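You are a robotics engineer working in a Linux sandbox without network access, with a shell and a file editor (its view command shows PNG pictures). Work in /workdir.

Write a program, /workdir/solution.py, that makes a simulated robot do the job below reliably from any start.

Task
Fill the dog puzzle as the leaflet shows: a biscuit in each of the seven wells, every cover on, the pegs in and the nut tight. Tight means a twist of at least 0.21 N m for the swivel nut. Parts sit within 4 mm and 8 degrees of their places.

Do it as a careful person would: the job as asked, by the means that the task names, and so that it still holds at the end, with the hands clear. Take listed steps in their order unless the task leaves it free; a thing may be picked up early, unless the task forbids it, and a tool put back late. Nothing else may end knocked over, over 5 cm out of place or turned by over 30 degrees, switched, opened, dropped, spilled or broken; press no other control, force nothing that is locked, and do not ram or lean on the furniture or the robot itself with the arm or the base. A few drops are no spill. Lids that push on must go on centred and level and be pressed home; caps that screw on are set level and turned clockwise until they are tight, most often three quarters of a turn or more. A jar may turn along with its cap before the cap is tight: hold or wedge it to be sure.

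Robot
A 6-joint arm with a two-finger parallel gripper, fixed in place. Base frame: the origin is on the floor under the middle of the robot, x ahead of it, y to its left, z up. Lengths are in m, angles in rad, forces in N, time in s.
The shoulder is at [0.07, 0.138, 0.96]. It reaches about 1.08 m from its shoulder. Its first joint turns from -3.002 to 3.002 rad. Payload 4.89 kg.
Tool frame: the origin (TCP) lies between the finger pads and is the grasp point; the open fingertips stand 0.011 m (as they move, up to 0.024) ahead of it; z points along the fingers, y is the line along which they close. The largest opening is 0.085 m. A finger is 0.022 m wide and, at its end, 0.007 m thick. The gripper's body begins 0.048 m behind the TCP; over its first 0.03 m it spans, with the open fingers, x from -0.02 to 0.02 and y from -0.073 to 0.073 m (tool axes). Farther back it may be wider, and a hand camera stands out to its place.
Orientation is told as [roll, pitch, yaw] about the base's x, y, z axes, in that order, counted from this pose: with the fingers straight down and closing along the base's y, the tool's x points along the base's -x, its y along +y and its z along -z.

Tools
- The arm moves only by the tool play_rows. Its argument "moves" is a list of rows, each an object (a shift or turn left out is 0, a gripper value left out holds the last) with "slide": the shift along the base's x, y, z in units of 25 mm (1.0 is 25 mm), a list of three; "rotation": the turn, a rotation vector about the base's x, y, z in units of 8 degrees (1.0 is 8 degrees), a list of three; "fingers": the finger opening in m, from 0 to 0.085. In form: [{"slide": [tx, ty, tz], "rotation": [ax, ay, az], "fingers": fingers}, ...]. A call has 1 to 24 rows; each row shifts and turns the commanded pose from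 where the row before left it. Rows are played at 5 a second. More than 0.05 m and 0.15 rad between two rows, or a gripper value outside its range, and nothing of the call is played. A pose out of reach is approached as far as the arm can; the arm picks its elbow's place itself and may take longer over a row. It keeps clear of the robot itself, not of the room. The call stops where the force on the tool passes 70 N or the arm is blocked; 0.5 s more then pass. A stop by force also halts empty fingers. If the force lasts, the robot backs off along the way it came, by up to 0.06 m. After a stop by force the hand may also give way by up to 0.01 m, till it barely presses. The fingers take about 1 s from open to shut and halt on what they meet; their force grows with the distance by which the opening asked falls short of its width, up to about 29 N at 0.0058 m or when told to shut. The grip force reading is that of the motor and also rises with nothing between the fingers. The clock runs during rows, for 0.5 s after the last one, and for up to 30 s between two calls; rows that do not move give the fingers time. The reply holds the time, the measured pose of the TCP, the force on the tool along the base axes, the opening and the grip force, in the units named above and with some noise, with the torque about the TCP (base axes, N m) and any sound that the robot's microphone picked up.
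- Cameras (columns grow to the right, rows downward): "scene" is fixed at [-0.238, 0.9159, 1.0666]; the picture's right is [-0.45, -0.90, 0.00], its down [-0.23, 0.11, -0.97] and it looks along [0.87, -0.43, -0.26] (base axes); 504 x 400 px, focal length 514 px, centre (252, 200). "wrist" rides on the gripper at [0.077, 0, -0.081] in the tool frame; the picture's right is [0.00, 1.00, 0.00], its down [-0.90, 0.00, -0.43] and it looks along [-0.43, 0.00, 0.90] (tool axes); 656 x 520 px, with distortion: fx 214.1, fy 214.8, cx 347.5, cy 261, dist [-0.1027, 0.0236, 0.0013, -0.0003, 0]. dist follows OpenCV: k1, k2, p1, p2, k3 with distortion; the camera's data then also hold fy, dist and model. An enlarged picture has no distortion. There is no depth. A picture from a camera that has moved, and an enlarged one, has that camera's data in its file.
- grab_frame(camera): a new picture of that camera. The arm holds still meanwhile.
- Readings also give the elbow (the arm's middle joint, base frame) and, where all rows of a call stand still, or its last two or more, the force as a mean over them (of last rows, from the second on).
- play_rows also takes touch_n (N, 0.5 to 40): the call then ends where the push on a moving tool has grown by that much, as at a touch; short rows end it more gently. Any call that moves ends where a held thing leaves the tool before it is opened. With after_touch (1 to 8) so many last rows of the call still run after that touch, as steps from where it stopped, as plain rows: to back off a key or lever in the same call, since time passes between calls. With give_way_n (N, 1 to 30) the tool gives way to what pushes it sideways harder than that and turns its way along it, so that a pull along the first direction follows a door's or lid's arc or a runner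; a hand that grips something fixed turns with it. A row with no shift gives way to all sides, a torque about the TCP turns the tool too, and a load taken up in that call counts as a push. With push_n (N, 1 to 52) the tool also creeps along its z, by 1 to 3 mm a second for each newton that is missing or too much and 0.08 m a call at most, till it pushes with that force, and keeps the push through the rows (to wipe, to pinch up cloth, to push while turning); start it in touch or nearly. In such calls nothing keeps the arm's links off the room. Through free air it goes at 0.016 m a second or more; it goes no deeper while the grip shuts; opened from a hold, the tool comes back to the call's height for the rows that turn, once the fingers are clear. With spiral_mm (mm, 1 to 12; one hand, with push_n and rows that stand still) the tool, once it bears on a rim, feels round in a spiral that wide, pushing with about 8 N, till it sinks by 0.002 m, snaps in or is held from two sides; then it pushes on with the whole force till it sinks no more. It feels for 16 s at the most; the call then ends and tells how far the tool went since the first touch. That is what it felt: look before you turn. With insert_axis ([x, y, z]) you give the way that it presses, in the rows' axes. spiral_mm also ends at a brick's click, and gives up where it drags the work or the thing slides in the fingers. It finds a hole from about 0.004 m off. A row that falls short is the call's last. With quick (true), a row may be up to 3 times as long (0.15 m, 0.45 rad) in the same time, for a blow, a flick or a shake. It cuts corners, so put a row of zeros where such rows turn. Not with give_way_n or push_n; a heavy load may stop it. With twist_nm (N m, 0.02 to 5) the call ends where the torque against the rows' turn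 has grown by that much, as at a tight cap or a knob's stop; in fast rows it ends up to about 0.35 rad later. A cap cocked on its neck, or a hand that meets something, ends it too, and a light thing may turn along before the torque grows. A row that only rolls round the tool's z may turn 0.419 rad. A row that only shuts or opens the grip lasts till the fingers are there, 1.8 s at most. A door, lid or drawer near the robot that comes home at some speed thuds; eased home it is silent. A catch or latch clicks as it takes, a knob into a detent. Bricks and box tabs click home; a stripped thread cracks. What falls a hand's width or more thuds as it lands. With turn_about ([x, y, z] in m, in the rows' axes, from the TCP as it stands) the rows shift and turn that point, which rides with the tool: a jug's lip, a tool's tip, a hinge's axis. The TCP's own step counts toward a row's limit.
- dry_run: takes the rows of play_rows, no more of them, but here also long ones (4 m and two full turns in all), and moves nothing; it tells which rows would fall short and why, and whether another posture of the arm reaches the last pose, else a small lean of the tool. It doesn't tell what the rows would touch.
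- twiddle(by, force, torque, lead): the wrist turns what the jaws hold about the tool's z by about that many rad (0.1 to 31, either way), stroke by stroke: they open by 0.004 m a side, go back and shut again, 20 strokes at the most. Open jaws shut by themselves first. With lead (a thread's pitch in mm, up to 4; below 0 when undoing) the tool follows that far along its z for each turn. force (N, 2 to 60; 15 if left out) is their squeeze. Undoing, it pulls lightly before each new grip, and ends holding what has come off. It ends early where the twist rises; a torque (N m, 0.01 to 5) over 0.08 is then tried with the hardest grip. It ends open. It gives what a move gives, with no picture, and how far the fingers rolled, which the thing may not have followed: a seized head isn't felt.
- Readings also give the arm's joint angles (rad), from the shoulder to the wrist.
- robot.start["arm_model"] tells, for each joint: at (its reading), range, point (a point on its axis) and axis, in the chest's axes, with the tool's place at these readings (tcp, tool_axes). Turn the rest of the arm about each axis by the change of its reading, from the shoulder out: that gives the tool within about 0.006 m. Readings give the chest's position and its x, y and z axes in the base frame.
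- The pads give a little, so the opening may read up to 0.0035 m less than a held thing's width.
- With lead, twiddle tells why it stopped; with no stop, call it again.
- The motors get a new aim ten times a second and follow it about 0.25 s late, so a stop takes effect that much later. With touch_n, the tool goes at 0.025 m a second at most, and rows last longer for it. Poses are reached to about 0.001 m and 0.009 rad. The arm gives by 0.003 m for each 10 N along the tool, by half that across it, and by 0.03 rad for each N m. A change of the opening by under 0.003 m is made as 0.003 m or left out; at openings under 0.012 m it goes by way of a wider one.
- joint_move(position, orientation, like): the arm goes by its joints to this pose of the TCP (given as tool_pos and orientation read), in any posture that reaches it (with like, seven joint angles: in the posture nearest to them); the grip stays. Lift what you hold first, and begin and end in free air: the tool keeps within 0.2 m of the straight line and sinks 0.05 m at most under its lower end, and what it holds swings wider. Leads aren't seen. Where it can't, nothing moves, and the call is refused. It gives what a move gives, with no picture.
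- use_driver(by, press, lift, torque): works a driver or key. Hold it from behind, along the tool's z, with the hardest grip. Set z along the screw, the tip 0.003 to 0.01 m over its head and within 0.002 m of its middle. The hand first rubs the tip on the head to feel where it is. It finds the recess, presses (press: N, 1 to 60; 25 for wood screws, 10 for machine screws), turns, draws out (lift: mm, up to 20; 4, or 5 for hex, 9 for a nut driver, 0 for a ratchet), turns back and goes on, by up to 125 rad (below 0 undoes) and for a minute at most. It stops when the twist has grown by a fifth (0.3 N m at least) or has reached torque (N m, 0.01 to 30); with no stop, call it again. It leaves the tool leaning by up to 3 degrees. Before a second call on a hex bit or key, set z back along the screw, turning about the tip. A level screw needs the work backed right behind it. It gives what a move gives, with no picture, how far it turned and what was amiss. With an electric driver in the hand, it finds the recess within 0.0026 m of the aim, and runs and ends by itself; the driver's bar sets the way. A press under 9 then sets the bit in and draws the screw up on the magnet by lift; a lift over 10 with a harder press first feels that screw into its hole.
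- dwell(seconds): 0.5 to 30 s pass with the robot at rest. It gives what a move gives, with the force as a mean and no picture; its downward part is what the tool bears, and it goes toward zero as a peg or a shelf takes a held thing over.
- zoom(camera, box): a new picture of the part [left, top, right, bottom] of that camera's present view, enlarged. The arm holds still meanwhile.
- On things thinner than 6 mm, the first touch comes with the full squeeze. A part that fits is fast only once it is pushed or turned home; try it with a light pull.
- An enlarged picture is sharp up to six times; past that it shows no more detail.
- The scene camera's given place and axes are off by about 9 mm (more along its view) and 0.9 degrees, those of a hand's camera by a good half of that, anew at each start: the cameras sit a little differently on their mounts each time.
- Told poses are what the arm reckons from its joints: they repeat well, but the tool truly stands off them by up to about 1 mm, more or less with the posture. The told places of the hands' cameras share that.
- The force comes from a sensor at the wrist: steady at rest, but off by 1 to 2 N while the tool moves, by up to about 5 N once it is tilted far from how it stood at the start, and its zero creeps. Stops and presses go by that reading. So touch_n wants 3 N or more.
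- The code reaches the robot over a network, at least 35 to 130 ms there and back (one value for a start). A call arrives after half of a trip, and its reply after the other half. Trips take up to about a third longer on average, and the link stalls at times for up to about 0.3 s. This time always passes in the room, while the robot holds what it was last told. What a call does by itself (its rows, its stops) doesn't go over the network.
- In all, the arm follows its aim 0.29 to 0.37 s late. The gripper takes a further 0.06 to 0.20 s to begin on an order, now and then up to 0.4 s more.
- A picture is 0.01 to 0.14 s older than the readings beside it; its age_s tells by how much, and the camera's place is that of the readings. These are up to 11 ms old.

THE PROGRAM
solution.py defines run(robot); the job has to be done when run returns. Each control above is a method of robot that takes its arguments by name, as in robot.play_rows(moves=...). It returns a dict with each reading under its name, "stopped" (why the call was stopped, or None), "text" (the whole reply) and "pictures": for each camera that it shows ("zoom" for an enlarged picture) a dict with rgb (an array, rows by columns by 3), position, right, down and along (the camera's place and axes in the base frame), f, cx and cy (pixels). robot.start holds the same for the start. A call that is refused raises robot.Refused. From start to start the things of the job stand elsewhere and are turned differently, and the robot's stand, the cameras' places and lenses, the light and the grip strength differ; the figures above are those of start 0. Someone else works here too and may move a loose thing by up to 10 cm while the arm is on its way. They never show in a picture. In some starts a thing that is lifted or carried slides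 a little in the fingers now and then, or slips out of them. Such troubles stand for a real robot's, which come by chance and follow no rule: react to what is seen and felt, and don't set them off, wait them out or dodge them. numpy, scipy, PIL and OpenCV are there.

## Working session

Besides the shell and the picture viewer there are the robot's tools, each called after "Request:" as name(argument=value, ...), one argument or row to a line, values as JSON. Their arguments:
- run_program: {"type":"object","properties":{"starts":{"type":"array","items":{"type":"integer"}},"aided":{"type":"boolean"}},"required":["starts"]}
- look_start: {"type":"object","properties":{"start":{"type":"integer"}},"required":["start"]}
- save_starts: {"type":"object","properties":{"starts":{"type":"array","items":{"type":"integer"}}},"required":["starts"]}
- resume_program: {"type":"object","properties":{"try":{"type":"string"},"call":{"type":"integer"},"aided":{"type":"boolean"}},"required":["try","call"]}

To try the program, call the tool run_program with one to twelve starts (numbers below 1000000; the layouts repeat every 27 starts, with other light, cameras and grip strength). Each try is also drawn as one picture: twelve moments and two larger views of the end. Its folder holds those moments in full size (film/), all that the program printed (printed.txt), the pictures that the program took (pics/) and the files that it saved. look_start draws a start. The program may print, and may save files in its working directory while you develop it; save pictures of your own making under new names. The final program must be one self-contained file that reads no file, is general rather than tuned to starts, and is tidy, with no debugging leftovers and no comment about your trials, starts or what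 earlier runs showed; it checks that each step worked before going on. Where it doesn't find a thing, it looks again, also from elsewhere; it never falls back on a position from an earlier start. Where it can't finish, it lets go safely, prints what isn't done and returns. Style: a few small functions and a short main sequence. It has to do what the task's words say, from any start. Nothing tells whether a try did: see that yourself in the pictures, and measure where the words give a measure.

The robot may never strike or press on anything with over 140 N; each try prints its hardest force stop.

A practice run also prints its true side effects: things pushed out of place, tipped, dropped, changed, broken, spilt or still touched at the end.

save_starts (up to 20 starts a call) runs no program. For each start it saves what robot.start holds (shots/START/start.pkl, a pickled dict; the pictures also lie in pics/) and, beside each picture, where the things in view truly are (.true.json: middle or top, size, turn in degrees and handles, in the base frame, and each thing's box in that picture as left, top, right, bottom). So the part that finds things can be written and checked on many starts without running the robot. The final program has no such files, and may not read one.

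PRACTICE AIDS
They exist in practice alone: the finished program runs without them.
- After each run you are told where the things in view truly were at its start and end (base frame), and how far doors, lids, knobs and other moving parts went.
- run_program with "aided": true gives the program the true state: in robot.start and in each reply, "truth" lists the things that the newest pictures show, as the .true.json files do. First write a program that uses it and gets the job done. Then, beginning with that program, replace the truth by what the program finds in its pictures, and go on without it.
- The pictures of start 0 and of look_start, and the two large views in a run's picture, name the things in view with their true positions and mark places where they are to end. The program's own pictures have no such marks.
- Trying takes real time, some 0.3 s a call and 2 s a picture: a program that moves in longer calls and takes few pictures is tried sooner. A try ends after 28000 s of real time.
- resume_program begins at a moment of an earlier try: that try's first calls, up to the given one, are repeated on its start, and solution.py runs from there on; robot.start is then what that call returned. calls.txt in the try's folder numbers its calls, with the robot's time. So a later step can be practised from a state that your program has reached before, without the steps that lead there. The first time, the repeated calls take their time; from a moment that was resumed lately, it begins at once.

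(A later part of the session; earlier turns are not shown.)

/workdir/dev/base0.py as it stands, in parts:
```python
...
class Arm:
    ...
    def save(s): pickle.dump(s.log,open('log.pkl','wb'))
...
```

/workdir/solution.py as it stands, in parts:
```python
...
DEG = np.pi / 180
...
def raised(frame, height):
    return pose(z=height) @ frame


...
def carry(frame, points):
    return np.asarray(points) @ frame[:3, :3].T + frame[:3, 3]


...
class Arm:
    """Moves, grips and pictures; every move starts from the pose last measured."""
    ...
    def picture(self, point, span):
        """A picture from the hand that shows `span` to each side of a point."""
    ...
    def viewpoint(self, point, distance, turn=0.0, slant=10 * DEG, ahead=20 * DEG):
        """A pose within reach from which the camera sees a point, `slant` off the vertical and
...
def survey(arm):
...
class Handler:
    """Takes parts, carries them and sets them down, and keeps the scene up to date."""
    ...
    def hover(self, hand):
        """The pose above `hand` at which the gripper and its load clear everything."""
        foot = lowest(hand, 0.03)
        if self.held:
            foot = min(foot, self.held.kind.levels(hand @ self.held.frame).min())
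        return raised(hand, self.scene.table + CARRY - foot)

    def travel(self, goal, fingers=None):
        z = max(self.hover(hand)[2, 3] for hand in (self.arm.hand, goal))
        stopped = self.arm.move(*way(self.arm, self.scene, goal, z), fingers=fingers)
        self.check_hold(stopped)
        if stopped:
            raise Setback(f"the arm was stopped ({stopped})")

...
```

Request:
run_program(
  starts=[54,56,58,60,61,63,65,66,67,69,70,72],
)

```text
start 54: the program ran to its end; ended at 795 s after 368 calls; force stops 0; side effects: none; picture: runs/019_start54/film.png
truly, at the start (base frame, m): dog puzzle board middle [0.582, 0.588, 0.765], turned 48.0 degrees; dog biscuit middle [0.292, 0.84, 0.749], turned -27.0 degrees; dog biscuit middle [0.329, 0.801, 0.749], turned -7.0 degrees; dog biscuit middle [0.366, 0.762, 0.749], turned 13.0 degrees; dog biscuit middle [0.403, 0.723, 0.749], turned 33.0 degrees; dog biscuit middle [0.349, 0.857, 0.749], turned 53.0 degrees; dog biscuit middle [0.386, 0.818, 0.749], turned 73.0 degrees; dog biscuit middle [0.423, 0.779, 0.749], turned 93.0 degrees; puzzle slider middle [0.745, 0.469, 0.755], turned -137.0 degrees; puzzle slider middle [0.99, 0.156, 0.755], turned -25.0 degrees; swivel bone middle [0.305, 0.629, 0.745], turned 109.0 degrees; locking peg middle [0.803, 0.524, 0.762], turned 96.0 degrees; locking peg middle [0.652, 0.452, 0.762], turned 55.0 degrees; locking peg middle [0.744, 0.354, 0.762], turned 10.0 degrees; round lid middle [0.81, 0.311, 0.757], turned -124.0 degrees; square lid middle [0.786, 0.234, 0.757], turned 62.0 degrees
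truly, at the end (base frame, m): dog puzzle board middle [0.581, 0.588, 0.765], turned 48.0 degrees; puzzle slider middle [0.654, 0.577, 0.782], turned -132.0 degrees; puzzle slider middle [0.599, 0.516, 0.782], turned 48.0 degrees; swivel bone middle [0.505, 0.564, 0.772], turned 47.0 degrees; locking peg middle [0.461, 0.516, 0.781], turned 114.0 degrees; locking peg middle [0.679, 0.604, 0.771], turned 72.0 degrees; locking peg middle [0.574, 0.488, 0.771], turned 42.0 degrees; round lid middle [0.568, 0.668, 0.778], turned -89.0 degrees; square lid middle [0.637, 0.657, 0.778], turned 138.0 degrees; hexagonal lid middle [0.62, 0.725, 0.778], turned 107.0 degrees; swivel nut middle [0.504, 0.563, 0.785], turned -71.0 degrees; puzzle leaflet middle [0.869, 0.745, 0.873], turned -55.0 degrees; small baking sheet middle [0.367, 0.8, 0.744], turned -47.0 degrees; peg holder middle [0.89, 0.369, 0.749], turned -45.0 degrees
biscuit 2: the fingers did not close on the biscuit
The puzzle is filled and closed.

start 56: the program ran to its end; ended at 740 s after 364 calls; force stops 0; side effects: none; picture: runs/019_start56/film.png
truly, at the start (base frame, m): dog puzzle board middle [0.564, 0.449, 0.765], turned -131.0 degrees; dog biscuit middle [0.322, 0.726, 0.749], turned -15.0 degrees; dog biscuit middle [0.365, 0.694, 0.749], turned 5.0 degrees; dog biscuit middle [0.409, 0.663, 0.749], turned 25.0 degrees; dog biscuit middle [0.453, 0.632, 0.749], turned 45.0 degrees; dog biscuit middle [0.374, 0.753, 0.749], turned 65.0 degrees; dog biscuit middle [0.418, 0.722, 0.749], turned 85.0 degrees; dog biscuit middle [0.462, 0.69, 0.749], turned 105.0 degrees; puzzle slider middle [0.896, 0.055, 0.755], turned -86.0 degrees; puzzle slider middle [0.579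, 0.213, 0.755], turned 113.0 degrees; swivel bone middle [0.308, 0.52, 0.745], turned 55.0 degrees; locking peg middle [0.622, 0.294, 0.762], turned 61.0 degrees; locking peg middle [0.79, 0.412, 0.762], turned 144.0 degrees; locking peg middle [0.702, 0.214, 0.762], turned 33.0 degrees; round lid middle [0.844, 0.373, 0.757], turned -111.0 degrees; square lid middle [0.965, 0.337, 0.757], turned -170.0 degrees
truly, at the end (base frame, m): dog puzzle board middle [0.564, 0.448, 0.765], turned -131.0 degrees; puzzle slider middle [0.543, 0.52, 0.782], turned -131.0 degrees; puzzle slider middle [0.49, 0.457, 0.782], turned 49.0 degrees; swivel bone middle [0.639, 0.475, 0.772], turned -131.0 degrees; locking peg middle [0.465, 0.43, 0.771], turned 94.0 degrees; locking peg middle [0.681, 0.523, 0.781], turned 163.0 degrees; locking peg middle [0.568, 0.548, 0.771], turned 82.0 degrees; round lid middle [0.579, 0.368, 0.778], turned -106.0 degrees; square lid middle [0.509, 0.377, 0.778], turned -131.0 degrees; hexagonal lid middle [0.528, 0.309, 0.778], turned 109.0 degrees; swivel nut middle [0.64, 0.475, 0.785], turned 94.0 degrees; puzzle leaflet middle [0.855, 0.629, 0.873], turned -58.0 degrees; peg holder middle [0.819, 0.298, 0.749], turned -45.0 degrees; small baking sheet middle [0.403, 0.701, 0.744], turned -35.0 degrees
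The puzzle is filled and closed.

start 58: the program ran to its end; ended at 710 s after 353 calls; force stops 0; side effects: none; picture: runs/019_start58/film.png
truly, at the start (base frame, m): dog puzzle board middle [0.54, 0.455, 0.765], turned -126.0 degrees; dog biscuit middle [0.293, 0.804, 0.749], turned -27.0 degrees; dog biscuit middle [0.33, 0.765, 0.749], turned -7.0 degrees; dog biscuit middle [0.367, 0.725, 0.749], turned 13.0 degrees; dog biscuit middle [0.404, 0.686, 0.749], turned 33.0 degrees; dog biscuit middle [0.35, 0.821, 0.749], turned 53.0 degrees; dog biscuit middle [0.387, 0.781, 0.749], turned 73.0 degrees; dog biscuit middle [0.424, 0.742, 0.749], turned 93.0 degrees; puzzle slider middle [0.757, 0.239, 0.755], turned -55.0 degrees; puzzle slider middle [0.64, 0.206, 0.755], turned 35.0 degrees; swivel bone middle [0.213, 0.623, 0.745], turned 151.0 degrees; locking peg middle [0.584, 0.263, 0.762], turned 179.0 degrees; locking peg middle [0.856, 0.145, 0.762], turned -89.0 degrees; locking peg middle [0.927, 0.196, 0.762], turned 7.0 degrees; round lid middle [0.811, 0.412, 0.757], turned -93.0 degrees; square lid middle [0.771, 0.142, 0.757], turned 153.0 degrees
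truly, at the end (base frame, m): dog puzzle board middle [0.54, 0.455, 0.765], turned -126.0 degrees; puzzle slider middle [0.514, 0.525, 0.782], turned 54.0 degrees; puzzle slider middle [0.465, 0.459, 0.782], turned 54.0 degrees; swivel bone middle [0.613, 0.488, 0.772], turned -126.0 degrees; locking peg middle [0.443, 0.429, 0.771], turned -142.0 degrees; locking peg middle [0.651, 0.539, 0.781], turned -51.0 degrees; locking peg middle [0.537, 0.555, 0.771], turned 45.0 degrees; round lid middle [0.562, 0.377, 0.778], turned -84.0 degrees; square lid middle [0.492, 0.38, 0.778], turned 144.0 degrees; hexagonal lid middle [0.515, 0.314, 0.778], turned -6.0 degrees; swivel nut middle [0.613, 0.488, 0.785], turned 36.0 degrees; puzzle leaflet middle [0.803, 0.719, 0.873], turned -58.0 degrees; peg holder middle [0.819, 0.298, 0.749], turned -45.0 degrees; small baking sheet middle [0.368, 0.764, 0.744], turned -47.0 degrees
The puzzle is filled and closed.

start 60: the program ran to its end; ended at 761 s after 368 calls; force stops 0; side effects: none; picture: runs/019_start60/film.png
truly, at the start (base frame, m): dog puzzle board middle [0.595, 0.574, 0.765], turned -39.0 degrees; dog biscuit middle [0.337, 0.877, 0.749], turned -28.0 degrees; dog biscuit middle [0.373, 0.837, 0.749], turned -8.0 degrees; dog biscuit middle [0.409, 0.796, 0.749], turned 12.0 degrees; dog biscuit middle [0.445, 0.756, 0.749], turned 32.0 degrees; dog biscuit middle [0.395, 0.892, 0.749], turned 52.0 degrees; dog biscuit middle [0.431, 0.852, 0.749], turned 72.0 degrees; dog biscuit middle [0.466, 0.811, 0.749], turned 92.0 degrees; puzzle slider middle [0.537, 0.382, 0.755], turned -172.0 degrees; puzzle slider middle [0.785, 0.327, 0.755], turned -126.0 degrees; swivel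 bone middle [0.244, 0.728, 0.745], turned 156.0 degrees; locking peg middle [0.753, 0.629, 0.762], turned 166.0 degrees; locking peg middle [0.682, 0.254, 0.762], turned 18.0 degrees; locking peg middle [0.887, 0.502, 0.762], turned -170.0 degrees; round lid middle [0.408, 0.518, 0.757], turned 154.0 degrees; square lid middle [0.691, 0.336, 0.757], turned 111.0 degrees
truly, at the end (base frame, m): dog puzzle board middle [0.594, 0.574, 0.765], turned -39.0 degrees; puzzle slider middle [0.587, 0.5, 0.782], turned 141.0 degrees; puzzle slider middle [0.524, 0.552, 0.782], turned -39.0 degrees; swivel bone middle [0.565, 0.65, 0.772], turned -39.0 degrees; locking peg middle [0.515, 0.69, 0.781], turned -172.0 degrees; locking peg middle [0.617, 0.477, 0.771], turned -36.0 degrees; locking peg middle [0.494, 0.576, 0.771], turned 137.0 degrees; round lid middle [0.673, 0.593, 0.778], turned 145.0 degrees; square lid middle [0.668, 0.523, 0.778], turned 141.0 degrees; hexagonal lid middle [0.735, 0.543, 0.778], turned -39.0 degrees; swivel nut middle [0.565, 0.649, 0.785], turned 25.0 degrees; puzzle leaflet middle [0.762, 0.86, 0.873], turned -54.0 degrees; peg holder middle [0.854, 0.405, 0.749], turned -45.0 degrees; small baking sheet middle [0.411, 0.834, 0.744], turned -48.0 degrees
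biscuit 5: the fingers did not close on the biscuit
The puzzle is filled and closed.

start 61: the program ran to its end; ended at 728 s after 358 calls; force stops 0; side effects: none; picture: runs/019_start61/film.png
truly, at the start (base frame, m): dog puzzle board middle [0.472, 0.532, 0.765], turned -45.0 degrees; dog biscuit middle [0.134, 0.802, 0.749], turned -16.0 degrees; dog biscuit middle [0.177, 0.77, 0.749], turned 4.0 degrees; dog biscuit middle [0.221, 0.738, 0.749], turned 24.0 degrees; dog biscuit middle [0.264, 0.706, 0.749], turned 44.0 degrees; dog biscuit middle [0.187, 0.829, 0.749], turned 64.0 degrees; dog biscuit middle [0.23, 0.797, 0.749], turned 84.0 degrees; dog biscuit middle [0.274, 0.765, 0.749], turned 104.0 degrees; puzzle slider middle [0.387, 0.393, 0.755], turned -14.0 degrees; puzzle slider middle [0.681, 0.277, 0.755], turned -42.0 degrees; swivel bone middle [0.067, 0.698, 0.745], turned 139.0 degrees; locking peg middle [0.612, 0.602, 0.762], turned 91.0 degrees; locking peg middle [0.528, 0.247, 0.762], turned -82.0 degrees; locking peg middle [0.916, 0.36, 0.762], turned 33.0 degrees; round lid middle [0.634, 0.185, 0.757], turned -156.0 degrees; square lid middle [0.608, 0.33, 0.757], turned -140.0 degrees
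truly, at the end (base frame, m): dog puzzle board middle [0.472, 0.532, 0.765], turned -45.0 degrees; puzzle slider middle [0.457, 0.458, 0.782], turned -45.0 degrees; puzzle slider middle [0.399, 0.516, 0.782], turned -45.0 degrees; swivel bone middle [0.451, 0.609, 0.772], turned -45.0 degrees; locking peg middle [0.484, 0.432, 0.771], turned 1.0 degrees; locking peg middle [0.373, 0.543, 0.771], turned 38.0 degrees; locking peg middle [0.406, 0.654, 0.781], turned 63.0 degrees; round lid middle [0.553, 0.542, 0.778], turned -126.0 degrees; square lid middle [0.54, 0.472, 0.778], turned -135.0 degrees; hexagonal lid middle [0.608, 0.486, 0.778], turned -105.0 degrees; swivel nut middle [0.451, 0.609, 0.785], turned -27.0 degrees; puzzle leaflet middle [0.696, 0.757, 0.873], turned -43.0 degrees; peg holder middle [0.748, 0.369, 0.749], turned -45.0 degrees; small baking sheet middle [0.215, 0.776, 0.744], turned -36.0 degrees
The puzzle is filled and closed.

start 63: the program ran to its end; ended at 737 s after 358 calls; force stops 0; side effects: none; picture: runs/019_start63/film.png
truly, at the start (base frame, m): dog puzzle board middle [0.392, 0.519, 0.765], turned 48.0 degrees; dog biscuit middle [0.151, 0.765, 0.749], turned -19.0 degrees; dog biscuit middle [0.193, 0.731, 0.749], turned 1.0 degrees; dog biscuit middle [0.235, 0.697, 0.749], turned 21.0 degrees; dog biscuit middle [0.277, 0.663, 0.749], turned 41.0 degrees; dog biscuit middle [0.206, 0.79, 0.749], turned 61.0 degrees; dog biscuit middle [0.248, 0.756, 0.749], turned 81.0 degrees; dog biscuit middle [0.29, 0.722, 0.749], turned 101.0 degrees; puzzle slider middle [0.813, 0.263, 0.755], turned 61.0 degrees; puzzle slider middle [0.493, 0.333, 0.755], turned -131.0 degrees; swivel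 bone middle [0.075, 0.589, 0.745], turned -82.0 degrees; locking peg middle [0.559, 0.395, 0.762], turned 82.0 degrees; locking peg middle [0.584, 0.483, 0.762], turned -92.0 degrees; locking peg middle [0.562, 0.094, 0.762], turned 143.0 degrees; round lid middle [0.707, 0.135, 0.757], turned -121.0 degrees; square lid middle [0.684, 0.429, 0.757], turned 162.0 degrees
truly, at the end (base frame, m): dog puzzle board middle [0.392, 0.519, 0.765], turned 48.0 degrees; puzzle slider middle [0.411, 0.448, 0.782], turned 48.0 degrees; puzzle slider middle [0.466, 0.509, 0.782], turned -132.0 degrees; swivel bone middle [0.316, 0.494, 0.772], turned 49.0 degrees; locking peg middle [0.491, 0.537, 0.771], turned 100.0 degrees; locking peg middle [0.387, 0.42, 0.771], turned -73.0 degrees; locking peg middle [0.274, 0.446, 0.781], turned -169.0 degrees; round lid middle [0.378, 0.599, 0.778], turned -73.0 degrees; square lid middle [0.448, 0.59, 0.778], turned -131.0 degrees; hexagonal lid middle [0.429, 0.657, 0.778], turned 49.0 degrees; swivel nut middle [0.316, 0.494, 0.785], turned -141.0 degrees; puzzle leaflet middle [0.653, 0.72, 0.873], turned -51.0 degrees; small baking sheet middle [0.231, 0.735, 0.744], turned -39.0 degrees; peg holder middle [0.677, 0.298, 0.749], turned -45.0 degrees
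The puzzle is filled and closed.

start 65: the program ran to its end; ended at 732 s after 353 calls; force stops 0; side effects: none; picture: runs/019_start65/film.png
truly, at the start (base frame, m): dog puzzle board middle [0.619, 0.046, 0.765], turned -91.0 degrees; dog biscuit middle [0.65, 0.439, 0.749], turned -56.0 degrees; dog biscuit middle [0.664, 0.387, 0.749], turned -36.0 degrees; dog biscuit middle [0.677, 0.334, 0.749], turned -16.0 degrees; dog biscuit middle [0.691, 0.282, 0.749], turned 4.0 degrees; dog biscuit middle [0.708, 0.426, 0.749], turned 24.0 degrees; dog biscuit middle [0.722, 0.374, 0.749], turned 44.0 degrees; dog biscuit middle [0.735, 0.321, 0.749], turned 64.0 degrees; puzzle slider middle [0.598, -0.199, 0.755], turned 110.0 degrees; puzzle slider middle [0.435, 0.117, 0.755], turned 30.0 degrees; swivel bone middle [0.492, 0.46, 0.745], turned -19.0 degrees; locking peg middle [0.456, -0.16, 0.762], turned 68.0 degrees; locking peg middle [0.609, -0.14, 0.762], turned -91.0 degrees; locking peg middle [0.45, -0.201, 0.762], turned 167.0 degrees; round lid middle [0.59, -0.32, 0.757], turned 79.0 degrees; square lid middle [0.805, -0.147, 0.757], turned 51.0 degrees
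truly, at the end (base frame, m): dog puzzle board middle [0.618, 0.047, 0.765], turned -91.0 degrees; puzzle slider middle [0.556, 0.006, 0.782], turned 89.0 degrees; puzzle slider middle [0.556, 0.088, 0.782], turned 89.0 degrees; swivel bone middle [0.659, 0.117, 0.772], turned -91.0 degrees; locking peg middle [0.557, 0.126, 0.771], turned -142.0 degrees; locking peg middle [0.556, -0.031, 0.771], turned -152.0 degrees; locking peg middle [0.66, 0.18, 0.781], turned -149.0 degrees; round lid middle [0.682, -0.004, 0.778], turned 108.0 degrees; square lid middle [0.624, -0.043, 0.778], turned 89.0 degrees; hexagonal lid middle [0.681, -0.082, 0.778], turned -90.0 degrees; swivel nut middle [0.659, 0.116, 0.785], turned 41.0 degrees; puzzle leaflet middle [0.937, 0.149, 0.873], turned -85.0 degrees; peg holder middle [0.69, -0.268, 0.749], turned -90.0 degrees; small baking sheet middle [0.697, 0.367, 0.744], turned -76.0 degrees
The puzzle is filled and closed.

start 66: the program ran to its end; ended at 765 s after 354 calls; force stops 0; side effects: none; picture: runs/019_start66/film.png
truly, at the start (base frame, m): dog puzzle board middle [0.575, 0.501, 0.765], turned -42.0 degrees; dog biscuit middle [0.321, 0.859, 0.749], turned -26.0 degrees; dog biscuit middle [0.358, 0.82, 0.749], turned -6.0 degrees; dog biscuit middle [0.395, 0.781, 0.749], turned 14.0 degrees; dog biscuit middle [0.433, 0.742, 0.749], turned 34.0 degrees; dog biscuit middle [0.378, 0.876, 0.749], turned 54.0 degrees; dog biscuit middle [0.415, 0.837, 0.749], turned 74.0 degrees; dog biscuit middle [0.452, 0.798, 0.749], turned 94.0 degrees; puzzle slider middle [0.663, 0.266, 0.755], turned -130.0 degrees; puzzle slider middle [0.881, 0.527, 0.755], turned -179.0 degrees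; swivel bone middle [0.256, 0.73, 0.745], turned -73.0 degrees; locking peg middle [0.523, 0.358, 0.762], turned 104.0 degrees; locking peg middle [0.822, 0.485, 0.762], turned -44.0 degrees; locking peg middle [0.734, 0.216, 0.762], turned 167.0 degrees; round lid middle [0.811, 0.278, 0.757], turned -85.0 degrees; square lid middle [0.804, 0.153, 0.757], turned 138.0 degrees
truly, at the end (base frame, m): dog puzzle board middle [0.574, 0.501, 0.765], turned -41.0 degrees; puzzle slider middle [0.564, 0.427, 0.782], turned -41.0 degrees; puzzle slider middle [0.502, 0.481, 0.782], turned 139.0 degrees; swivel bone middle [0.548, 0.577, 0.772], turned -41.0 degrees; locking peg middle [0.592, 0.402, 0.771], turned 33.0 degrees; locking peg middle [0.5, 0.62, 0.781], turned -26.0 degrees; locking peg middle [0.475, 0.506, 0.771], turned 125.0 degrees; round lid middle [0.654, 0.515, 0.778], turned -66.0 degrees; square lid middle [0.644, 0.446, 0.778], turned 138.0 degrees; hexagonal lid middle [0.712, 0.463, 0.778], turned -42.0 degrees; swivel nut middle [0.548, 0.577, 0.785], turned 77.0 degrees; puzzle leaflet middle [0.726, 0.791, 0.873], turned -51.0 degrees; peg holder middle [0.854, 0.334, 0.749], turned -45.0 degrees; small baking sheet middle [0.396, 0.819, 0.744], turned -46.0 degrees
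The puzzle is filled and closed.

start 67: the program ran to its end; ended at 846 s after 410 calls; force stops 0; side effects: none; picture: runs/019_start67/film.png
truly, at the start (base frame, m): dog puzzle board middle [0.506, 0.513, 0.765], turned 53.0 degrees; dog biscuit middle [0.264, 0.83, 0.749], turned -36.0 degrees; dog biscuit middle [0.294, 0.786, 0.749], turned -16.0 degrees; dog biscuit middle [0.324, 0.741, 0.749], turned 4.0 degrees; dog biscuit middle [0.354, 0.696, 0.749], turned 24.0 degrees; dog biscuit middle [0.323, 0.837, 0.749], turned 44.0 degrees; dog biscuit middle [0.353, 0.793, 0.749], turned 64.0 degrees; dog biscuit middle [0.383, 0.748, 0.749], turned 84.0 degrees; puzzle slider middle [0.566, 0.306, 0.755], turned 87.0 degrees; puzzle slider middle [0.647, 0.361, 0.755], turned -78.0 degrees; swivel bone middle [0.151, 0.662, 0.745], turned 86.0 degrees; locking peg middle [0.585, 0.212, 0.762], turned -165.0 degrees; locking peg middle [0.736, 0.123, 0.762], turned 3.0 degrees; locking peg middle [0.82, 0.403, 0.762], turned 47.0 degrees; round lid middle [0.735, 0.466, 0.757], turned 32.0 degrees; square lid middle [0.878, 0.381, 0.757], turned -78.0 degrees
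truly, at the end (base frame, m): dog puzzle board middle [0.506, 0.513, 0.765], turned 53.0 degrees; puzzle slider middle [0.53, 0.443, 0.782], turned 53.0 degrees; puzzle slider middle [0.58, 0.509, 0.782], turned -127.0 degrees; swivel bone middle [0.432, 0.482, 0.772], turned 53.0 degrees; locking peg middle [0.603, 0.538, 0.771], turned -127.0 degrees; locking peg middle [0.393, 0.431, 0.781], turned 104.0 degrees; locking peg middle [0.508, 0.413, 0.771], turned 85.0 degrees; round lid middle [0.485, 0.592, 0.778], turned 40.0 degrees; square lid middle [0.554, 0.588, 0.778], turned -37.0 degrees; hexagonal lid middle [0.532, 0.654, 0.778], turned -7.0 degrees; swivel nut middle [0.432, 0.481, 0.785], turned -113.0 degrees; puzzle leaflet middle [0.837, 0.653, 0.873], turned -47.0 degrees; small baking sheet middle [0.331, 0.778, 0.744], turned -56.0 degrees; peg holder middle [0.783, 0.334, 0.749], turned -45.0 degrees
peg 3: the peg slipped out of the fingers
The puzzle is filled and closed.

start 69: the program ran to its end; ended at 757 s after 370 calls; force stops 0; side effects: none; picture: runs/019_start69/film.png
truly, at the start (base frame, m): dog puzzle board middle [0.466, 0.588, 0.765], turned -33.0 degrees; dog biscuit middle [0.164, 0.919, 0.749], turned -37.0 degrees; dog biscuit middle [0.193, 0.873, 0.749], turned -17.0 degrees; dog biscuit middle [0.223, 0.828, 0.749], turned 3.0 degrees; dog biscuit middle [0.252, 0.782, 0.749], turned 23.0 degrees; dog biscuit middle [0.224, 0.924, 0.749], turned 43.0 degrees; dog biscuit middle [0.253, 0.879, 0.749], turned 63.0 degrees; dog biscuit middle [0.282, 0.833, 0.749], turned 83.0 degrees; puzzle slider middle [0.266, 0.523, 0.755], turned 51.0 degrees; puzzle slider middle [0.65, 0.214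, 0.755], turned 167.0 degrees; swivel bone middle [0.117, 0.764, 0.745], turned -43.0 degrees; locking peg middle [0.786, 0.187, 0.762], turned -162.0 degrees; locking peg middle [0.499, 0.304, 0.762], turned 83.0 degrees; locking peg middle [0.662, 0.369, 0.762], turned 67.0 degrees; round lid middle [0.521, 0.22, 0.757], turned 84.0 degrees; square lid middle [0.766, 0.275, 0.757], turned 164.0 degrees
truly, at the end (base frame, m): dog puzzle board middle [0.466, 0.588, 0.765], turned -33.0 degrees; puzzle slider middle [0.467, 0.513, 0.782], turned -33.0 degrees; puzzle slider middle [0.398, 0.558, 0.782], turned 147.0 degrees; swivel bone middle [0.429, 0.659, 0.772], turned -32.0 degrees; locking peg middle [0.375, 0.694, 0.781], turned -104.0 degrees; locking peg middle [0.367, 0.578, 0.771], turned 36.0 degrees; locking peg middle [0.499, 0.493, 0.771], turned 19.0 degrees; round lid middle [0.543, 0.614, 0.778], turned 111.0 degrees; square lid middle [0.544, 0.544, 0.778], turned 147.0 degrees; hexagonal lid middle [0.609, 0.571, 0.778], turned -33.0 degrees; swivel nut middle [0.429, 0.659, 0.785], turned -21.0 degrees; puzzle leaflet middle [0.636, 0.868, 0.873], turned -36.0 degrees; peg holder middle [0.713, 0.404, 0.749], turned -45.0 degrees; small baking sheet middle [0.231, 0.865, 0.744], turned -57.0 degrees
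The puzzle is filled and closed.

start 70: the program ran to its end; ended at 735 s after 348 calls; force stops 0; side effects: none; picture: runs/019_start70/film.png
truly, at the start (base frame, m): dog puzzle board middle [0.453, 0.507, 0.765], turned -43.0 degrees; dog biscuit middle [0.204, 0.842, 0.749], turned -25.0 degrees; dog biscuit middle [0.242, 0.803, 0.749], turned -5.0 degrees; dog biscuit middle [0.28, 0.765, 0.749], turned 15.0 degrees; dog biscuit middle [0.318, 0.726, 0.749], turned 35.0 degrees; dog biscuit middle [0.261, 0.86, 0.749], turned 55.0 degrees; dog biscuit middle [0.299, 0.821, 0.749], turned 75.0 degrees; dog biscuit middle [0.337, 0.783, 0.749], turned 95.0 degrees; puzzle slider middle [0.31, 0.433, 0.755], turned 50.0 degrees; puzzle slider middle [0.57, 0.21, 0.755], turned 1.0 degrees; swivel bone middle [0.235, 0.599, 0.745], turned 40.0 degrees; locking peg middle [0.701, 0.209, 0.762], turned 135.0 degrees; locking peg middle [0.828, 0.421, 0.762], turned 102.0 degrees; locking peg middle [0.928, 0.429, 0.762], turned -134.0 degrees; round lid middle [0.547, 0.299, 0.757], turned 45.0 degrees; square lid middle [0.903, 0.259, 0.757], turned -16.0 degrees
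truly, at the end (base frame, m): dog puzzle board middle [0.451, 0.507, 0.765], turned -43.0 degrees; puzzle slider middle [0.439, 0.433, 0.782], turned -43.0 degrees; puzzle slider middle [0.379, 0.489, 0.782], turned -43.0 degrees; swivel bone middle [0.427, 0.584, 0.772], turned -42.0 degrees; locking peg middle [0.467, 0.407, 0.771], turned 92.0 degrees; locking peg middle [0.381, 0.627, 0.781], turned 134.0 degrees; locking peg middle [0.352, 0.515, 0.771], turned -177.0 degrees; round lid middle [0.531, 0.519, 0.778], turned 62.0 degrees; square lid middle [0.52, 0.45, 0.778], turned 47.0 degrees; hexagonal lid middle [0.589, 0.466, 0.778], turned 77.0 degrees; swivel nut middle [0.428, 0.584, 0.785], turned 66.0 degrees; puzzle leaflet middle [0.569, 0.819, 0.873], turned -53.0 degrees; peg holder middle [0.748, 0.369, 0.749], turned -45.0 degrees; small baking sheet middle [0.28, 0.803, 0.744], turned -45.0 degrees
The puzzle is filled and closed.

start 72: the program ran to its end; ended at 750 s after 354 calls; force stops 0; side effects: none; picture: runs/019_start72/film.png
truly, at the start (base frame, m): dog puzzle board middle [0.618, 0.182, 0.765], turned 104.0 degrees; dog biscuit middle [0.683, 0.593, 0.749], turned -70.0 degrees; dog biscuit middle [0.683, 0.539, 0.749], turned -50.0 degrees; dog biscuit middle [0.683, 0.485, 0.749], turned -30.0 degrees; dog biscuit middle [0.683, 0.431, 0.749], turned -10.0 degrees; dog biscuit middle [0.736, 0.566, 0.749], turned 10.0 degrees; dog biscuit middle [0.736, 0.512, 0.749], turned 30.0 degrees; dog biscuit middle [0.736, 0.458, 0.749], turned 50.0 degrees; puzzle slider middle [0.57, -0.079, 0.755], turned 177.0 degrees; puzzle slider middle [0.485, -0.106, 0.755], turned 121.0 degrees; swivel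 bone middle [0.528, 0.583, 0.745], turned -135.0 degrees; locking peg middle [0.646, -0.106, 0.762], turned 37.0 degrees; locking peg middle [0.46, -0.234, 0.762], turned -72.0 degrees; locking peg middle [0.792, -0.07, 0.762], turned -59.0 degrees; round lid middle [0.686, -0.326, 0.757], turned -121.0 degrees; square lid middle [0.519, -0.24, 0.757], turned -10.0 degrees
truly, at the end (base frame, m): dog puzzle board middle [0.617, 0.183, 0.765], turned 103.0 degrees; puzzle slider middle [0.667, 0.237, 0.782], turned -77.0 degrees; puzzle slider middle [0.686, 0.157, 0.782], turned 103.0 degrees; swivel bone middle [0.595, 0.105, 0.772], turned 104.0 degrees; locking peg middle [0.659, 0.274, 0.771], turned 171.0 degrees; locking peg middle [0.61, 0.043, 0.781], turned -44.0 degrees; locking peg middle [0.696, 0.121, 0.771], turned -121.0 degrees; round lid middle [0.543, 0.217, 0.778], turned -63.0 degrees; square lid middle [0.591, 0.268, 0.778], turned 13.0 degrees; hexagonal lid middle [0.525, 0.293, 0.778], turned -136.0 degrees; swivel nut middle [0.594, 0.105, 0.785], turned 50.0 degrees; puzzle leaflet middle [0.961, 0.272, 0.873], turned -107.0 degrees; peg holder middle [0.74, -0.118, 0.749], turned -90.0 degrees; small baking sheet middle [0.71, 0.512, 0.744], turned -90.0 degrees
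nut: the fingers did not close on the nut
The puzzle is filled and closed.
```

View /workdir/runs/019_start67/film.png

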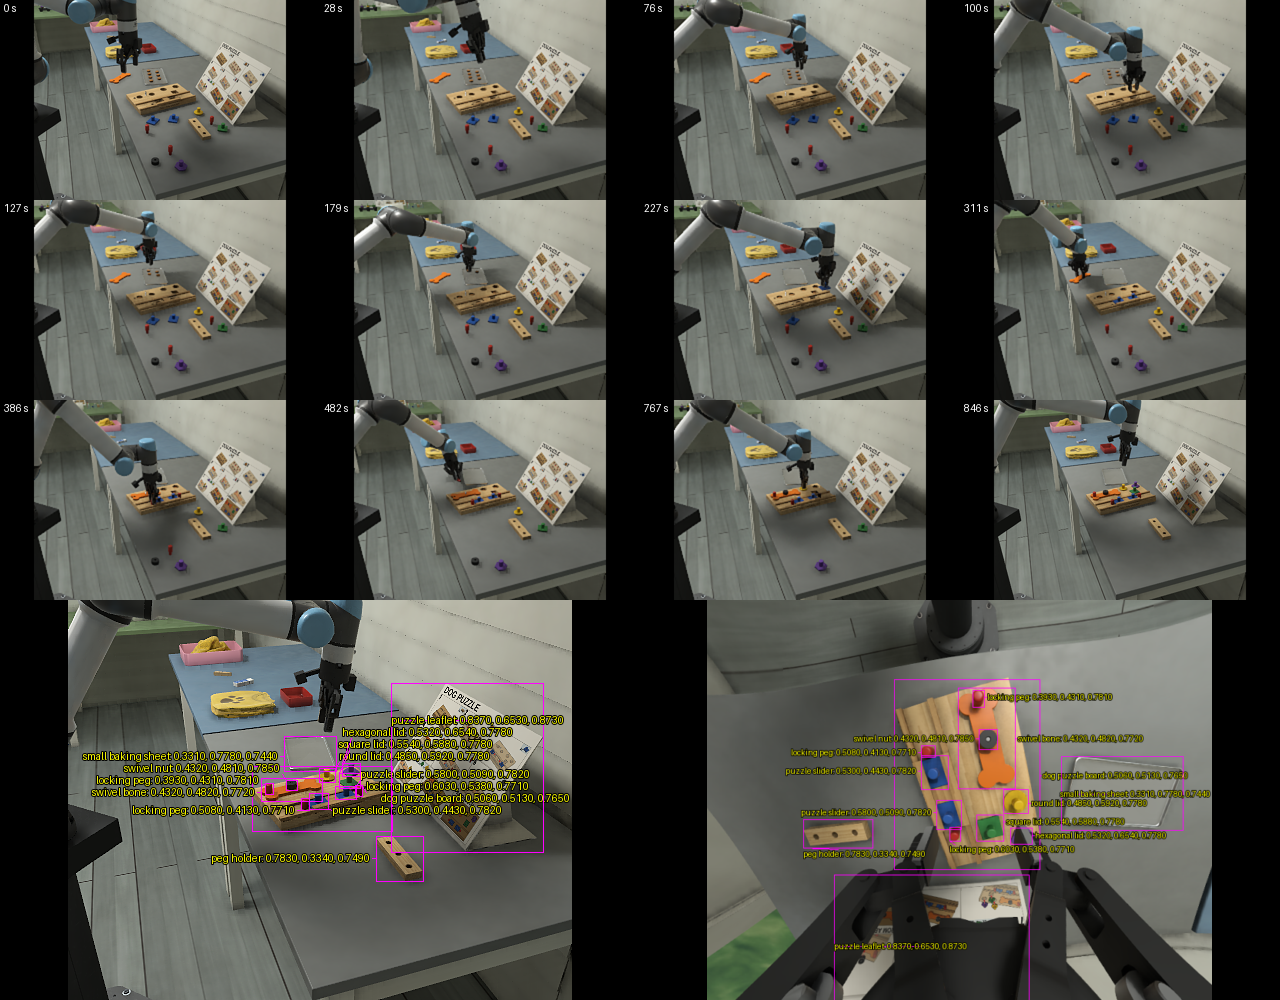

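```bash
cd /workdir && ls runs/019_start54 runs/019_start54/pics | head -30; grep -n "twiddle" runs/019_start*/calls.txt | head -50; cat dev/drop2.py
```

```text
runs/019_start54:
calls.txt
film
film.png
pics
printed.txt
solution.py

runs/019_start54/pics:
000_scene.json
000_scene.png
000_wrist.json
000_wrist.png
002_zoom.json
002_zoom.png
003_zoom.json
003_zoom.png
006_zoom.json
006_zoom.png
008_zoom.json
008_zoom.png
011_zoom.json
011_zoom.png
013_zoom.json
013_zoom.png
016_zoom.json
016_zoom.png
019_zoom.json
019_zoom.png
020_zoom.json
runs/019_start54/calls.txt:289:289 565.5 s twiddle
runs/019_start54/calls.txt:292:292 631.9 s twiddle
runs/019_start54/calls.txt:294:294 668.4 s twiddle
runs/019_start54/calls.txt:298:298 684.3 s twiddle
runs/019_start56/calls.txt:272:272 514.3 s twiddle
runs/019_start56/calls.txt:275:275 577.9 s twiddle
runs/019_start56/calls.txt:279:279 614.6 s twiddle
runs/019_start56/calls.txt:281:281 627.5 s twiddle
runs/019_start58/calls.txt:273:273 494.9 s twiddle
runs/019_start58/calls.txt:275:275 559.5 s twiddle
runs/019_start58/calls.txt:278:278 597.1 s twiddle
runs/019_start58/calls.txt:280:280 610.1 s twiddle
runs/019_start60/calls.txt:286:286 547.4 s twiddle
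runs/019_start60/calls.txt:288:288 611.4 s twiddle
runs/019_start60/calls.txt:294:294 651.3 s twiddle
runs/019_start60/calls.txt:296:296 665.1 s twiddle
runs/019_start61/calls.txt:277:277 511.5 s twiddle
runs/019_start61/calls.txt:279:279 576.5 s twiddle
runs/019_start61/calls.txt:283:283 616.0 s twiddle
runs/019_start61/calls.txt:285:285 630.5 s twiddle
runs/019_start63/calls.txt:278:278 515.7 s twiddle
runs/019_start63/calls.txt:280:280 580.6 s twiddle
runs/019_start63/calls.txt:286:286 622.4 s twiddle
runs/019_start63/calls.txt:288:288 636.2 s twiddle
runs/019_start65/calls.txt:280:280 521.6 s twiddle
runs/019_start65/calls.txt:282:282 587.6 s twiddle
runs/019_start65/calls.txt:284:284 625.1 s twiddle
runs/019_start65/calls.txt:286:286 638.8 s twiddle
runs/019_start66/calls.txt:280:280 526.2 s twiddle
runs/019_start66/calls.txt:284:284 594.0 s twiddle
runs/019_start66/calls.txt:286:286 631.3 s twiddle
runs/019_start66/calls.txt:288:288 659.3 s twiddle
runs/019_start66/calls.txt:290:290 672.7 s twiddle
runs/019_start67/calls.txt:325:325 622.9 s twiddle
runs/019_start67/calls.txt:331:331 691.2 s twiddle
runs/019_start67/calls.txt:333:333 727.1 s twiddle
runs/019_start67/calls.txt:335:335 740.6 s twiddle
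runs/019_start69/calls.txt:288:288 541.2 s twiddle
runs/019_start69/calls.txt:293:293 609.8 s twiddle
runs/019_start69/calls.txt:298:298 649.6 s twiddle
runs/019_start69/calls.txt:300:300 663.2 s twiddle
runs/019_start70/calls.txt:268:268 515.7 s twiddle
runs/019_start70/calls.txt:270:270 582.0 s twiddle
runs/019_start70/calls.txt:272:272 620.4 s twiddle
runs/019_start70/calls.txt:276:276 635.6 s twiddle
runs/019_start72/calls.txt:278:278 528.5 s twiddle
runs/019_start72/calls.txt:280:280 596.1 s twiddle
runs/019_start72/calls.txt:285:285 636.4 s twiddle
runs/019_start72/calls.txt:287:287 650.5 s twiddle
CAP = 2200
SEED = 2
_run2 = run
def run(robot):
    rng = np.random.default_rng(int(abs(robot.start["pictures"]["scene"]["rgb"].sum())) + SEED)
    names = [s.name for s in SLOTS]
    for name in list(rng.choice(names[:7], 3, replace=False)) + [rng.choice(names[7:9]), "bone"][:int(rng.integers(1, 3))] + list(rng.choice(names[10:13], 2, replace=False)) + ["nut"] + list(rng.choice(names[14:], 2, replace=False)):
        DROPS[str(name)] = 1
    _run2(robot)
def tighten(handler, slot):
    handler.release()
_in_place = in_place
def in_place(handler, slot):
    return slot.kind is NUT or _in_place(handler, slot)
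```

```bash
cd /workdir && cp solution.py final_v1.py && cat dev/hooks.py && ls view pics shots | head -80
```

```text
CAP = 1800
DROPS = {}      # slot name -> how many times its part is let fall on the way
ONLY = None
QUIET = False


def say(*items):
    line = " ".join(str(np.array2string(np.asarray(i), precision=4 if np.abs(i).max() < 1.1 and np.size(i) == 3 and np.abs(i).min() > 0.03 else 2, suppress_small=True) if isinstance(i, (np.ndarray, float, np.floating)) else i) for i in items)
    if QUIET:
        print(line)
    else:
        with open("log.txt", "a") as f:
            print(line, file=f)


def dump(tag, arm, part, log=[], **more):
    import pickle
    log.append(dict(tag=tag, index=arm.count, gains=arm.gains, fix=arm.fix, hand=arm.hand, opening=arm.opening, kind=part.kind.name, frame=part.frame.copy(), **more))
    if not QUIET:
        pickle.dump(log, open("log.pkl", "wb"))


class Recorder:
    def __init__(self, robot):
        import pickle
        self.robot, self.start, self.Refused = robot, robot.start, robot.Refused
        self.file = open("replies.pkl", "wb")
        pickle.dump(dict(robot.start), self.file)

    def __getattr__(self, name):
        import pickle

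        def call(**args):
            reply = getattr(self.robot, name)(**args)
            slim = dict(reply)
            slim["pictures"] = {k: {a: b for a, b in v.items() if a != "rgb"} for k, v in reply.get("pictures", {}).items()}
            pickle.dump((name, args, slim), self.file)
            self.file.flush()
            return reply
        return call


_run, _try_slot, _play, _travel, _note = run, try_slot, Arm.play, Handler.travel, Arm.note
STATE = dict(slot=None, armed=False)


def run(robot):
    STATE["rng"] = np.random.default_rng(int(abs(robot.start["pictures"]["wrist"]["rgb"].sum())) + globals().get("SEED", 0))
    if ONLY:
        SLOTS[:] = [s for s in SLOTS if s.name in ONLY]
    _run(robot if QUIET else Recorder(robot))


def try_slot(handler, slot):
    STATE["slot"] = slot.name
    _try_slot(handler, slot)


def travel(self, goal, fingers=None):
    if self.held and DROPS.get(STATE["slot"], 0) > 0 and apart(goal, self.arm.hand) > 0.03:
        DROPS[STATE["slot"]] -= 1
        STATE["armed"] = self.held.kind
    _travel(self, goal, fingers)


def play(self, rows, **options):
    kind = STATE["armed"]
    if kind:
        STATE["armed"] = False
        k = int(STATE["rng"].integers(max(min(len(rows) // 3, len(rows) - 2), 1), max(min(len(rows) - 1, 20), 2)))
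        rows = rows[:k + 4]
        rows[k]["fingers"] = float(self.opening + 0.012)
        _play(self, rows)
        _play(self, [{}, {}])
        _play(self, [{"fingers": kind.shut}])
        say("  INJECTED", k, len(rows))
        return "injected"
    return _play(self, rows, **options)


Handler.travel, Arm.play = travel, play
pics:

shots:
0
1
10
11
12
13
14
15
16
17
18
19
2
3
4
5
6
7
8
9

view:
a.png
b.png
c.png
scenes0.png
scenes1.png
```

```bash
cd /workdir && cat > /tmp/leaf.py <<'E'
def run(robot):
    arm = Arm(robot)
    scene = survey(arm)
    h = Handler(arm, scene)
    p = carry(scene.leaflet, [0.073, 0, 0.135])
    hand = arm.viewpoint(p, 0.42, slant=50*DEG)
    h.travel(raised(hand, max(h.hover(hand)[2,3]-hand[2,3],0)), 0.085)
    arm.picture(p, 0.2)
    arm.picture(carry(scene.leaflet, [0.073, 0.1, 0.135]), 0.11)
    arm.picture(carry(scene.leaflet, [0.073, -0.1, 0.135]), 0.11)
E
(cat final_v1.py; cat /tmp/leaf.py) > solution.py; echo ok
```

```text
ok
```

Request:
run_program(
  starts=[1,11,18],
  aided=true,
)

```text
start 1: the program ran to its end; ended at 40 s after 26 calls; force stops 0; side effects: none; picture: runs/020_start1/film.png
truly, at the start (base frame, m): dog puzzle board middle [0.599, 0.511, 0.765], turned -41.0 degrees; dog biscuit middle [0.329, 0.849, 0.749], turned -25.0 degrees; dog biscuit middle [0.367, 0.81, 0.749], turned -5.0 degrees; dog biscuit middle [0.405, 0.772, 0.749], turned 15.0 degrees; dog biscuit middle [0.443, 0.733, 0.749], turned 35.0 degrees; dog biscuit middle [0.386, 0.867, 0.749], turned 55.0 degrees; dog biscuit middle [0.424, 0.828, 0.749], turned 75.0 degrees; dog biscuit middle [0.462, 0.79, 0.749], turned 95.0 degrees; puzzle slider middle [0.999, 0.384, 0.755], turned -138.0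 degrees; puzzle slider middle [0.932, 0.222, 0.755], turned 34.0 degrees; swivel bone middle [0.351, 0.614, 0.745], turned 50.0 degrees; locking peg middle [0.825, 0.361, 0.762], turned 127.0 degrees; locking peg middle [0.74, 0.162, 0.762], turned 139.0 degrees; locking peg middle [0.846, 0.054, 0.762], turned 166.0 degrees; round lid middle [0.801, 0.553, 0.757], turned 62.0 degrees; square lid middle [0.727, 0.633, 0.757], turned 115.0 degrees
truly, at the end (base frame, m): dog puzzle board middle [0.599, 0.511, 0.765], turned -41.0 degrees; dog biscuit middle [0.329, 0.849, 0.749], turned -25.0 degrees; dog biscuit middle [0.367, 0.81, 0.749], turned -5.0 degrees; dog biscuit middle [0.405, 0.772, 0.749], turned 15.0 degrees; dog biscuit middle [0.443, 0.733, 0.749], turned 35.0 degrees; dog biscuit middle [0.386, 0.867, 0.749], turned 55.0 degrees; dog biscuit middle [0.424, 0.828, 0.749], turned 75.0 degrees; dog biscuit middle [0.462, 0.79, 0.749], turned 95.0 degrees; puzzle slider middle [0.999, 0.384, 0.755], turned -138.0 degrees; puzzle slider middle [0.932, 0.222, 0.755], turned 34.0 degrees; swivel bone middle [0.351, 0.614, 0.745], turned 50.0 degrees; locking peg middle [0.825, 0.361, 0.762], turned 127.0 degrees; locking peg middle [0.74, 0.162, 0.762], turned 139.0 degrees; locking peg middle [0.846, 0.054, 0.762], turned 166.0 degrees; round lid middle [0.801, 0.553, 0.757], turned 62.0 degrees; square lid middle [0.727, 0.633, 0.757], turned 115.0 degrees

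start 11: the program ran to its end; ended at 37 s after 26 calls; force stops 0; side effects: none; picture: runs/020_start11/film.png
truly, at the start (base frame, m): dog puzzle board middle [0.619, 0.046, 0.765], turned -91.0 degrees; dog biscuit middle [0.65, 0.439, 0.749], turned -56.0 degrees; dog biscuit middle [0.664, 0.386, 0.749], turned -36.0 degrees; dog biscuit middle [0.677, 0.334, 0.749], turned -16.0 degrees; dog biscuit middle [0.691, 0.282, 0.749], turned 4.0 degrees; dog biscuit middle [0.708, 0.426, 0.749], turned 24.0 degrees; dog biscuit middle [0.722, 0.373, 0.749], turned 44.0 degrees; dog biscuit middle [0.735, 0.321, 0.749], turned 64.0 degrees; puzzle slider middle [0.598, -0.199, 0.755], turned 110.0 degrees; puzzle slider middle [0.435, 0.117, 0.755], turned 30.0 degrees; swivel bone middle [0.492, 0.46, 0.745], turned -19.0 degrees; locking peg middle [0.456, -0.161, 0.762], turned 68.0 degrees; locking peg middle [0.609, -0.14, 0.762], turned -91.0 degrees; locking peg middle [0.45, -0.201, 0.762], turned 167.0 degrees; round lid middle [0.59, -0.32, 0.757], turned 79.0 degrees; square lid middle [0.805, -0.147, 0.757], turned 51.0 degrees
truly, at the end (base frame, m): dog puzzle board middle [0.619, 0.046, 0.765], turned -91.0 degrees; dog biscuit middle [0.65, 0.439, 0.749], turned -56.0 degrees; dog biscuit middle [0.664, 0.386, 0.749], turned -36.0 degrees; dog biscuit middle [0.677, 0.334, 0.749], turned -16.0 degrees; dog biscuit middle [0.691, 0.282, 0.749], turned 4.0 degrees; dog biscuit middle [0.708, 0.426, 0.749], turned 24.0 degrees; dog biscuit middle [0.722, 0.373, 0.749], turned 44.0 degrees; dog biscuit middle [0.735, 0.321, 0.749], turned 64.0 degrees; puzzle slider middle [0.598, -0.199, 0.755], turned 110.0 degrees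; puzzle slider middle [0.435, 0.117, 0.755], turned 30.0 degrees; swivel bone middle [0.492, 0.46, 0.745], turned -19.0 degrees; locking peg middle [0.456, -0.161, 0.762], turned 68.0 degrees; locking peg middle [0.609, -0.14, 0.762], turned -91.0 degrees; locking peg middle [0.45, -0.201, 0.762], turned 167.0 degrees; round lid middle [0.59, -0.32, 0.757], turned 79.0 degrees; square lid middle [0.805, -0.147, 0.757], turned 51.0 degrees

start 18: the program ran to its end; ended at 36 s after 26 calls; force stops 0; side effects: none; picture: runs/020_start18/film.png
truly, at the start (base frame, m): dog puzzle board middle [0.618, 0.182, 0.765], turned 104.0 degrees; dog biscuit middle [0.683, 0.593, 0.749], turned -70.0 degrees; dog biscuit middle [0.683, 0.539, 0.749], turned -50.0 degrees; dog biscuit middle [0.683, 0.485, 0.749], turned -30.0 degrees; dog biscuit middle [0.683, 0.431, 0.749], turned -10.0 degrees; dog biscuit middle [0.736, 0.566, 0.749], turned 10.0 degrees; dog biscuit middle [0.736, 0.512, 0.749], turned 30.0 degrees; dog biscuit middle [0.736, 0.458, 0.749], turned 50.0 degrees; puzzle slider middle [0.57, -0.079, 0.755], turned 177.0 degrees; puzzle slider middle [0.485, -0.106, 0.755], turned 121.0 degrees; swivel bone middle [0.528, 0.583, 0.745], turned -135.0 degrees; locking peg middle [0.646, -0.106, 0.762], turned 37.0 degrees; locking peg middle [0.46, -0.234, 0.762], turned -72.0 degrees; locking peg middle [0.792, -0.07, 0.762], turned -59.0 degrees; round lid middle [0.686, -0.326, 0.757], turned -121.0 degrees; square lid middle [0.519, -0.24, 0.757], turned -10.0 degrees
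truly, at the end (base frame, m): dog puzzle board middle [0.618, 0.182, 0.765], turned 104.0 degrees; dog biscuit middle [0.683, 0.593, 0.749], turned -70.0 degrees; dog biscuit middle [0.683, 0.539, 0.749], turned -50.0 degrees; dog biscuit middle [0.683, 0.485, 0.749], turned -30.0 degrees; dog biscuit middle [0.683, 0.431, 0.749], turned -10.0 degrees; dog biscuit middle [0.736, 0.566, 0.749], turned 10.0 degrees; dog biscuit middle [0.736, 0.512, 0.749], turned 30.0 degrees; dog biscuit middle [0.736, 0.458, 0.749], turned 50.0 degrees; puzzle slider middle [0.57, -0.079, 0.755], turned 177.0 degrees; puzzle slider middle [0.485, -0.106, 0.755], turned 121.0 degrees; swivel bone middle [0.528, 0.583, 0.745], turned -135.0 degrees; locking peg middle [0.646, -0.106, 0.762], turned 37.0 degrees; locking peg middle [0.46, -0.234, 0.762], turned -72.0 degrees; locking peg middle [0.792, -0.07, 0.762], turned -59.0 degrees; round lid middle [0.686, -0.326, 0.757], turned -121.0 degrees; square lid middle [0.519, -0.24, 0.757], turned -10.0 degrees
```

```bash
cd /workdir && cp final_v1.py solution.py && python3 -c "
from PIL import Image
import glob
ims=[]
for s in (1,11,18):
    f=sorted(glob.glob(f'runs/020_start{s}/pics/*zoom.png'))[-3:]
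    ims.append([Image.open(x) for x in f]); print([i.size for i in ims[-1]])
w,h=ims[0][0].size
o=Image.new('RGB',(w*3,h*3))
for r,row in enumerate(ims):
    for c,i in enumerate(row): o.paste(i.resize((w,h)),(c*w,r*h))
o.save('view/a.png')
"
```

```text
[(656, 521), (656, 521), (656, 521)]
[(656, 521), (656, 521), (656, 521)]
[(656, 521), (656, 521), (656, 521)]
```

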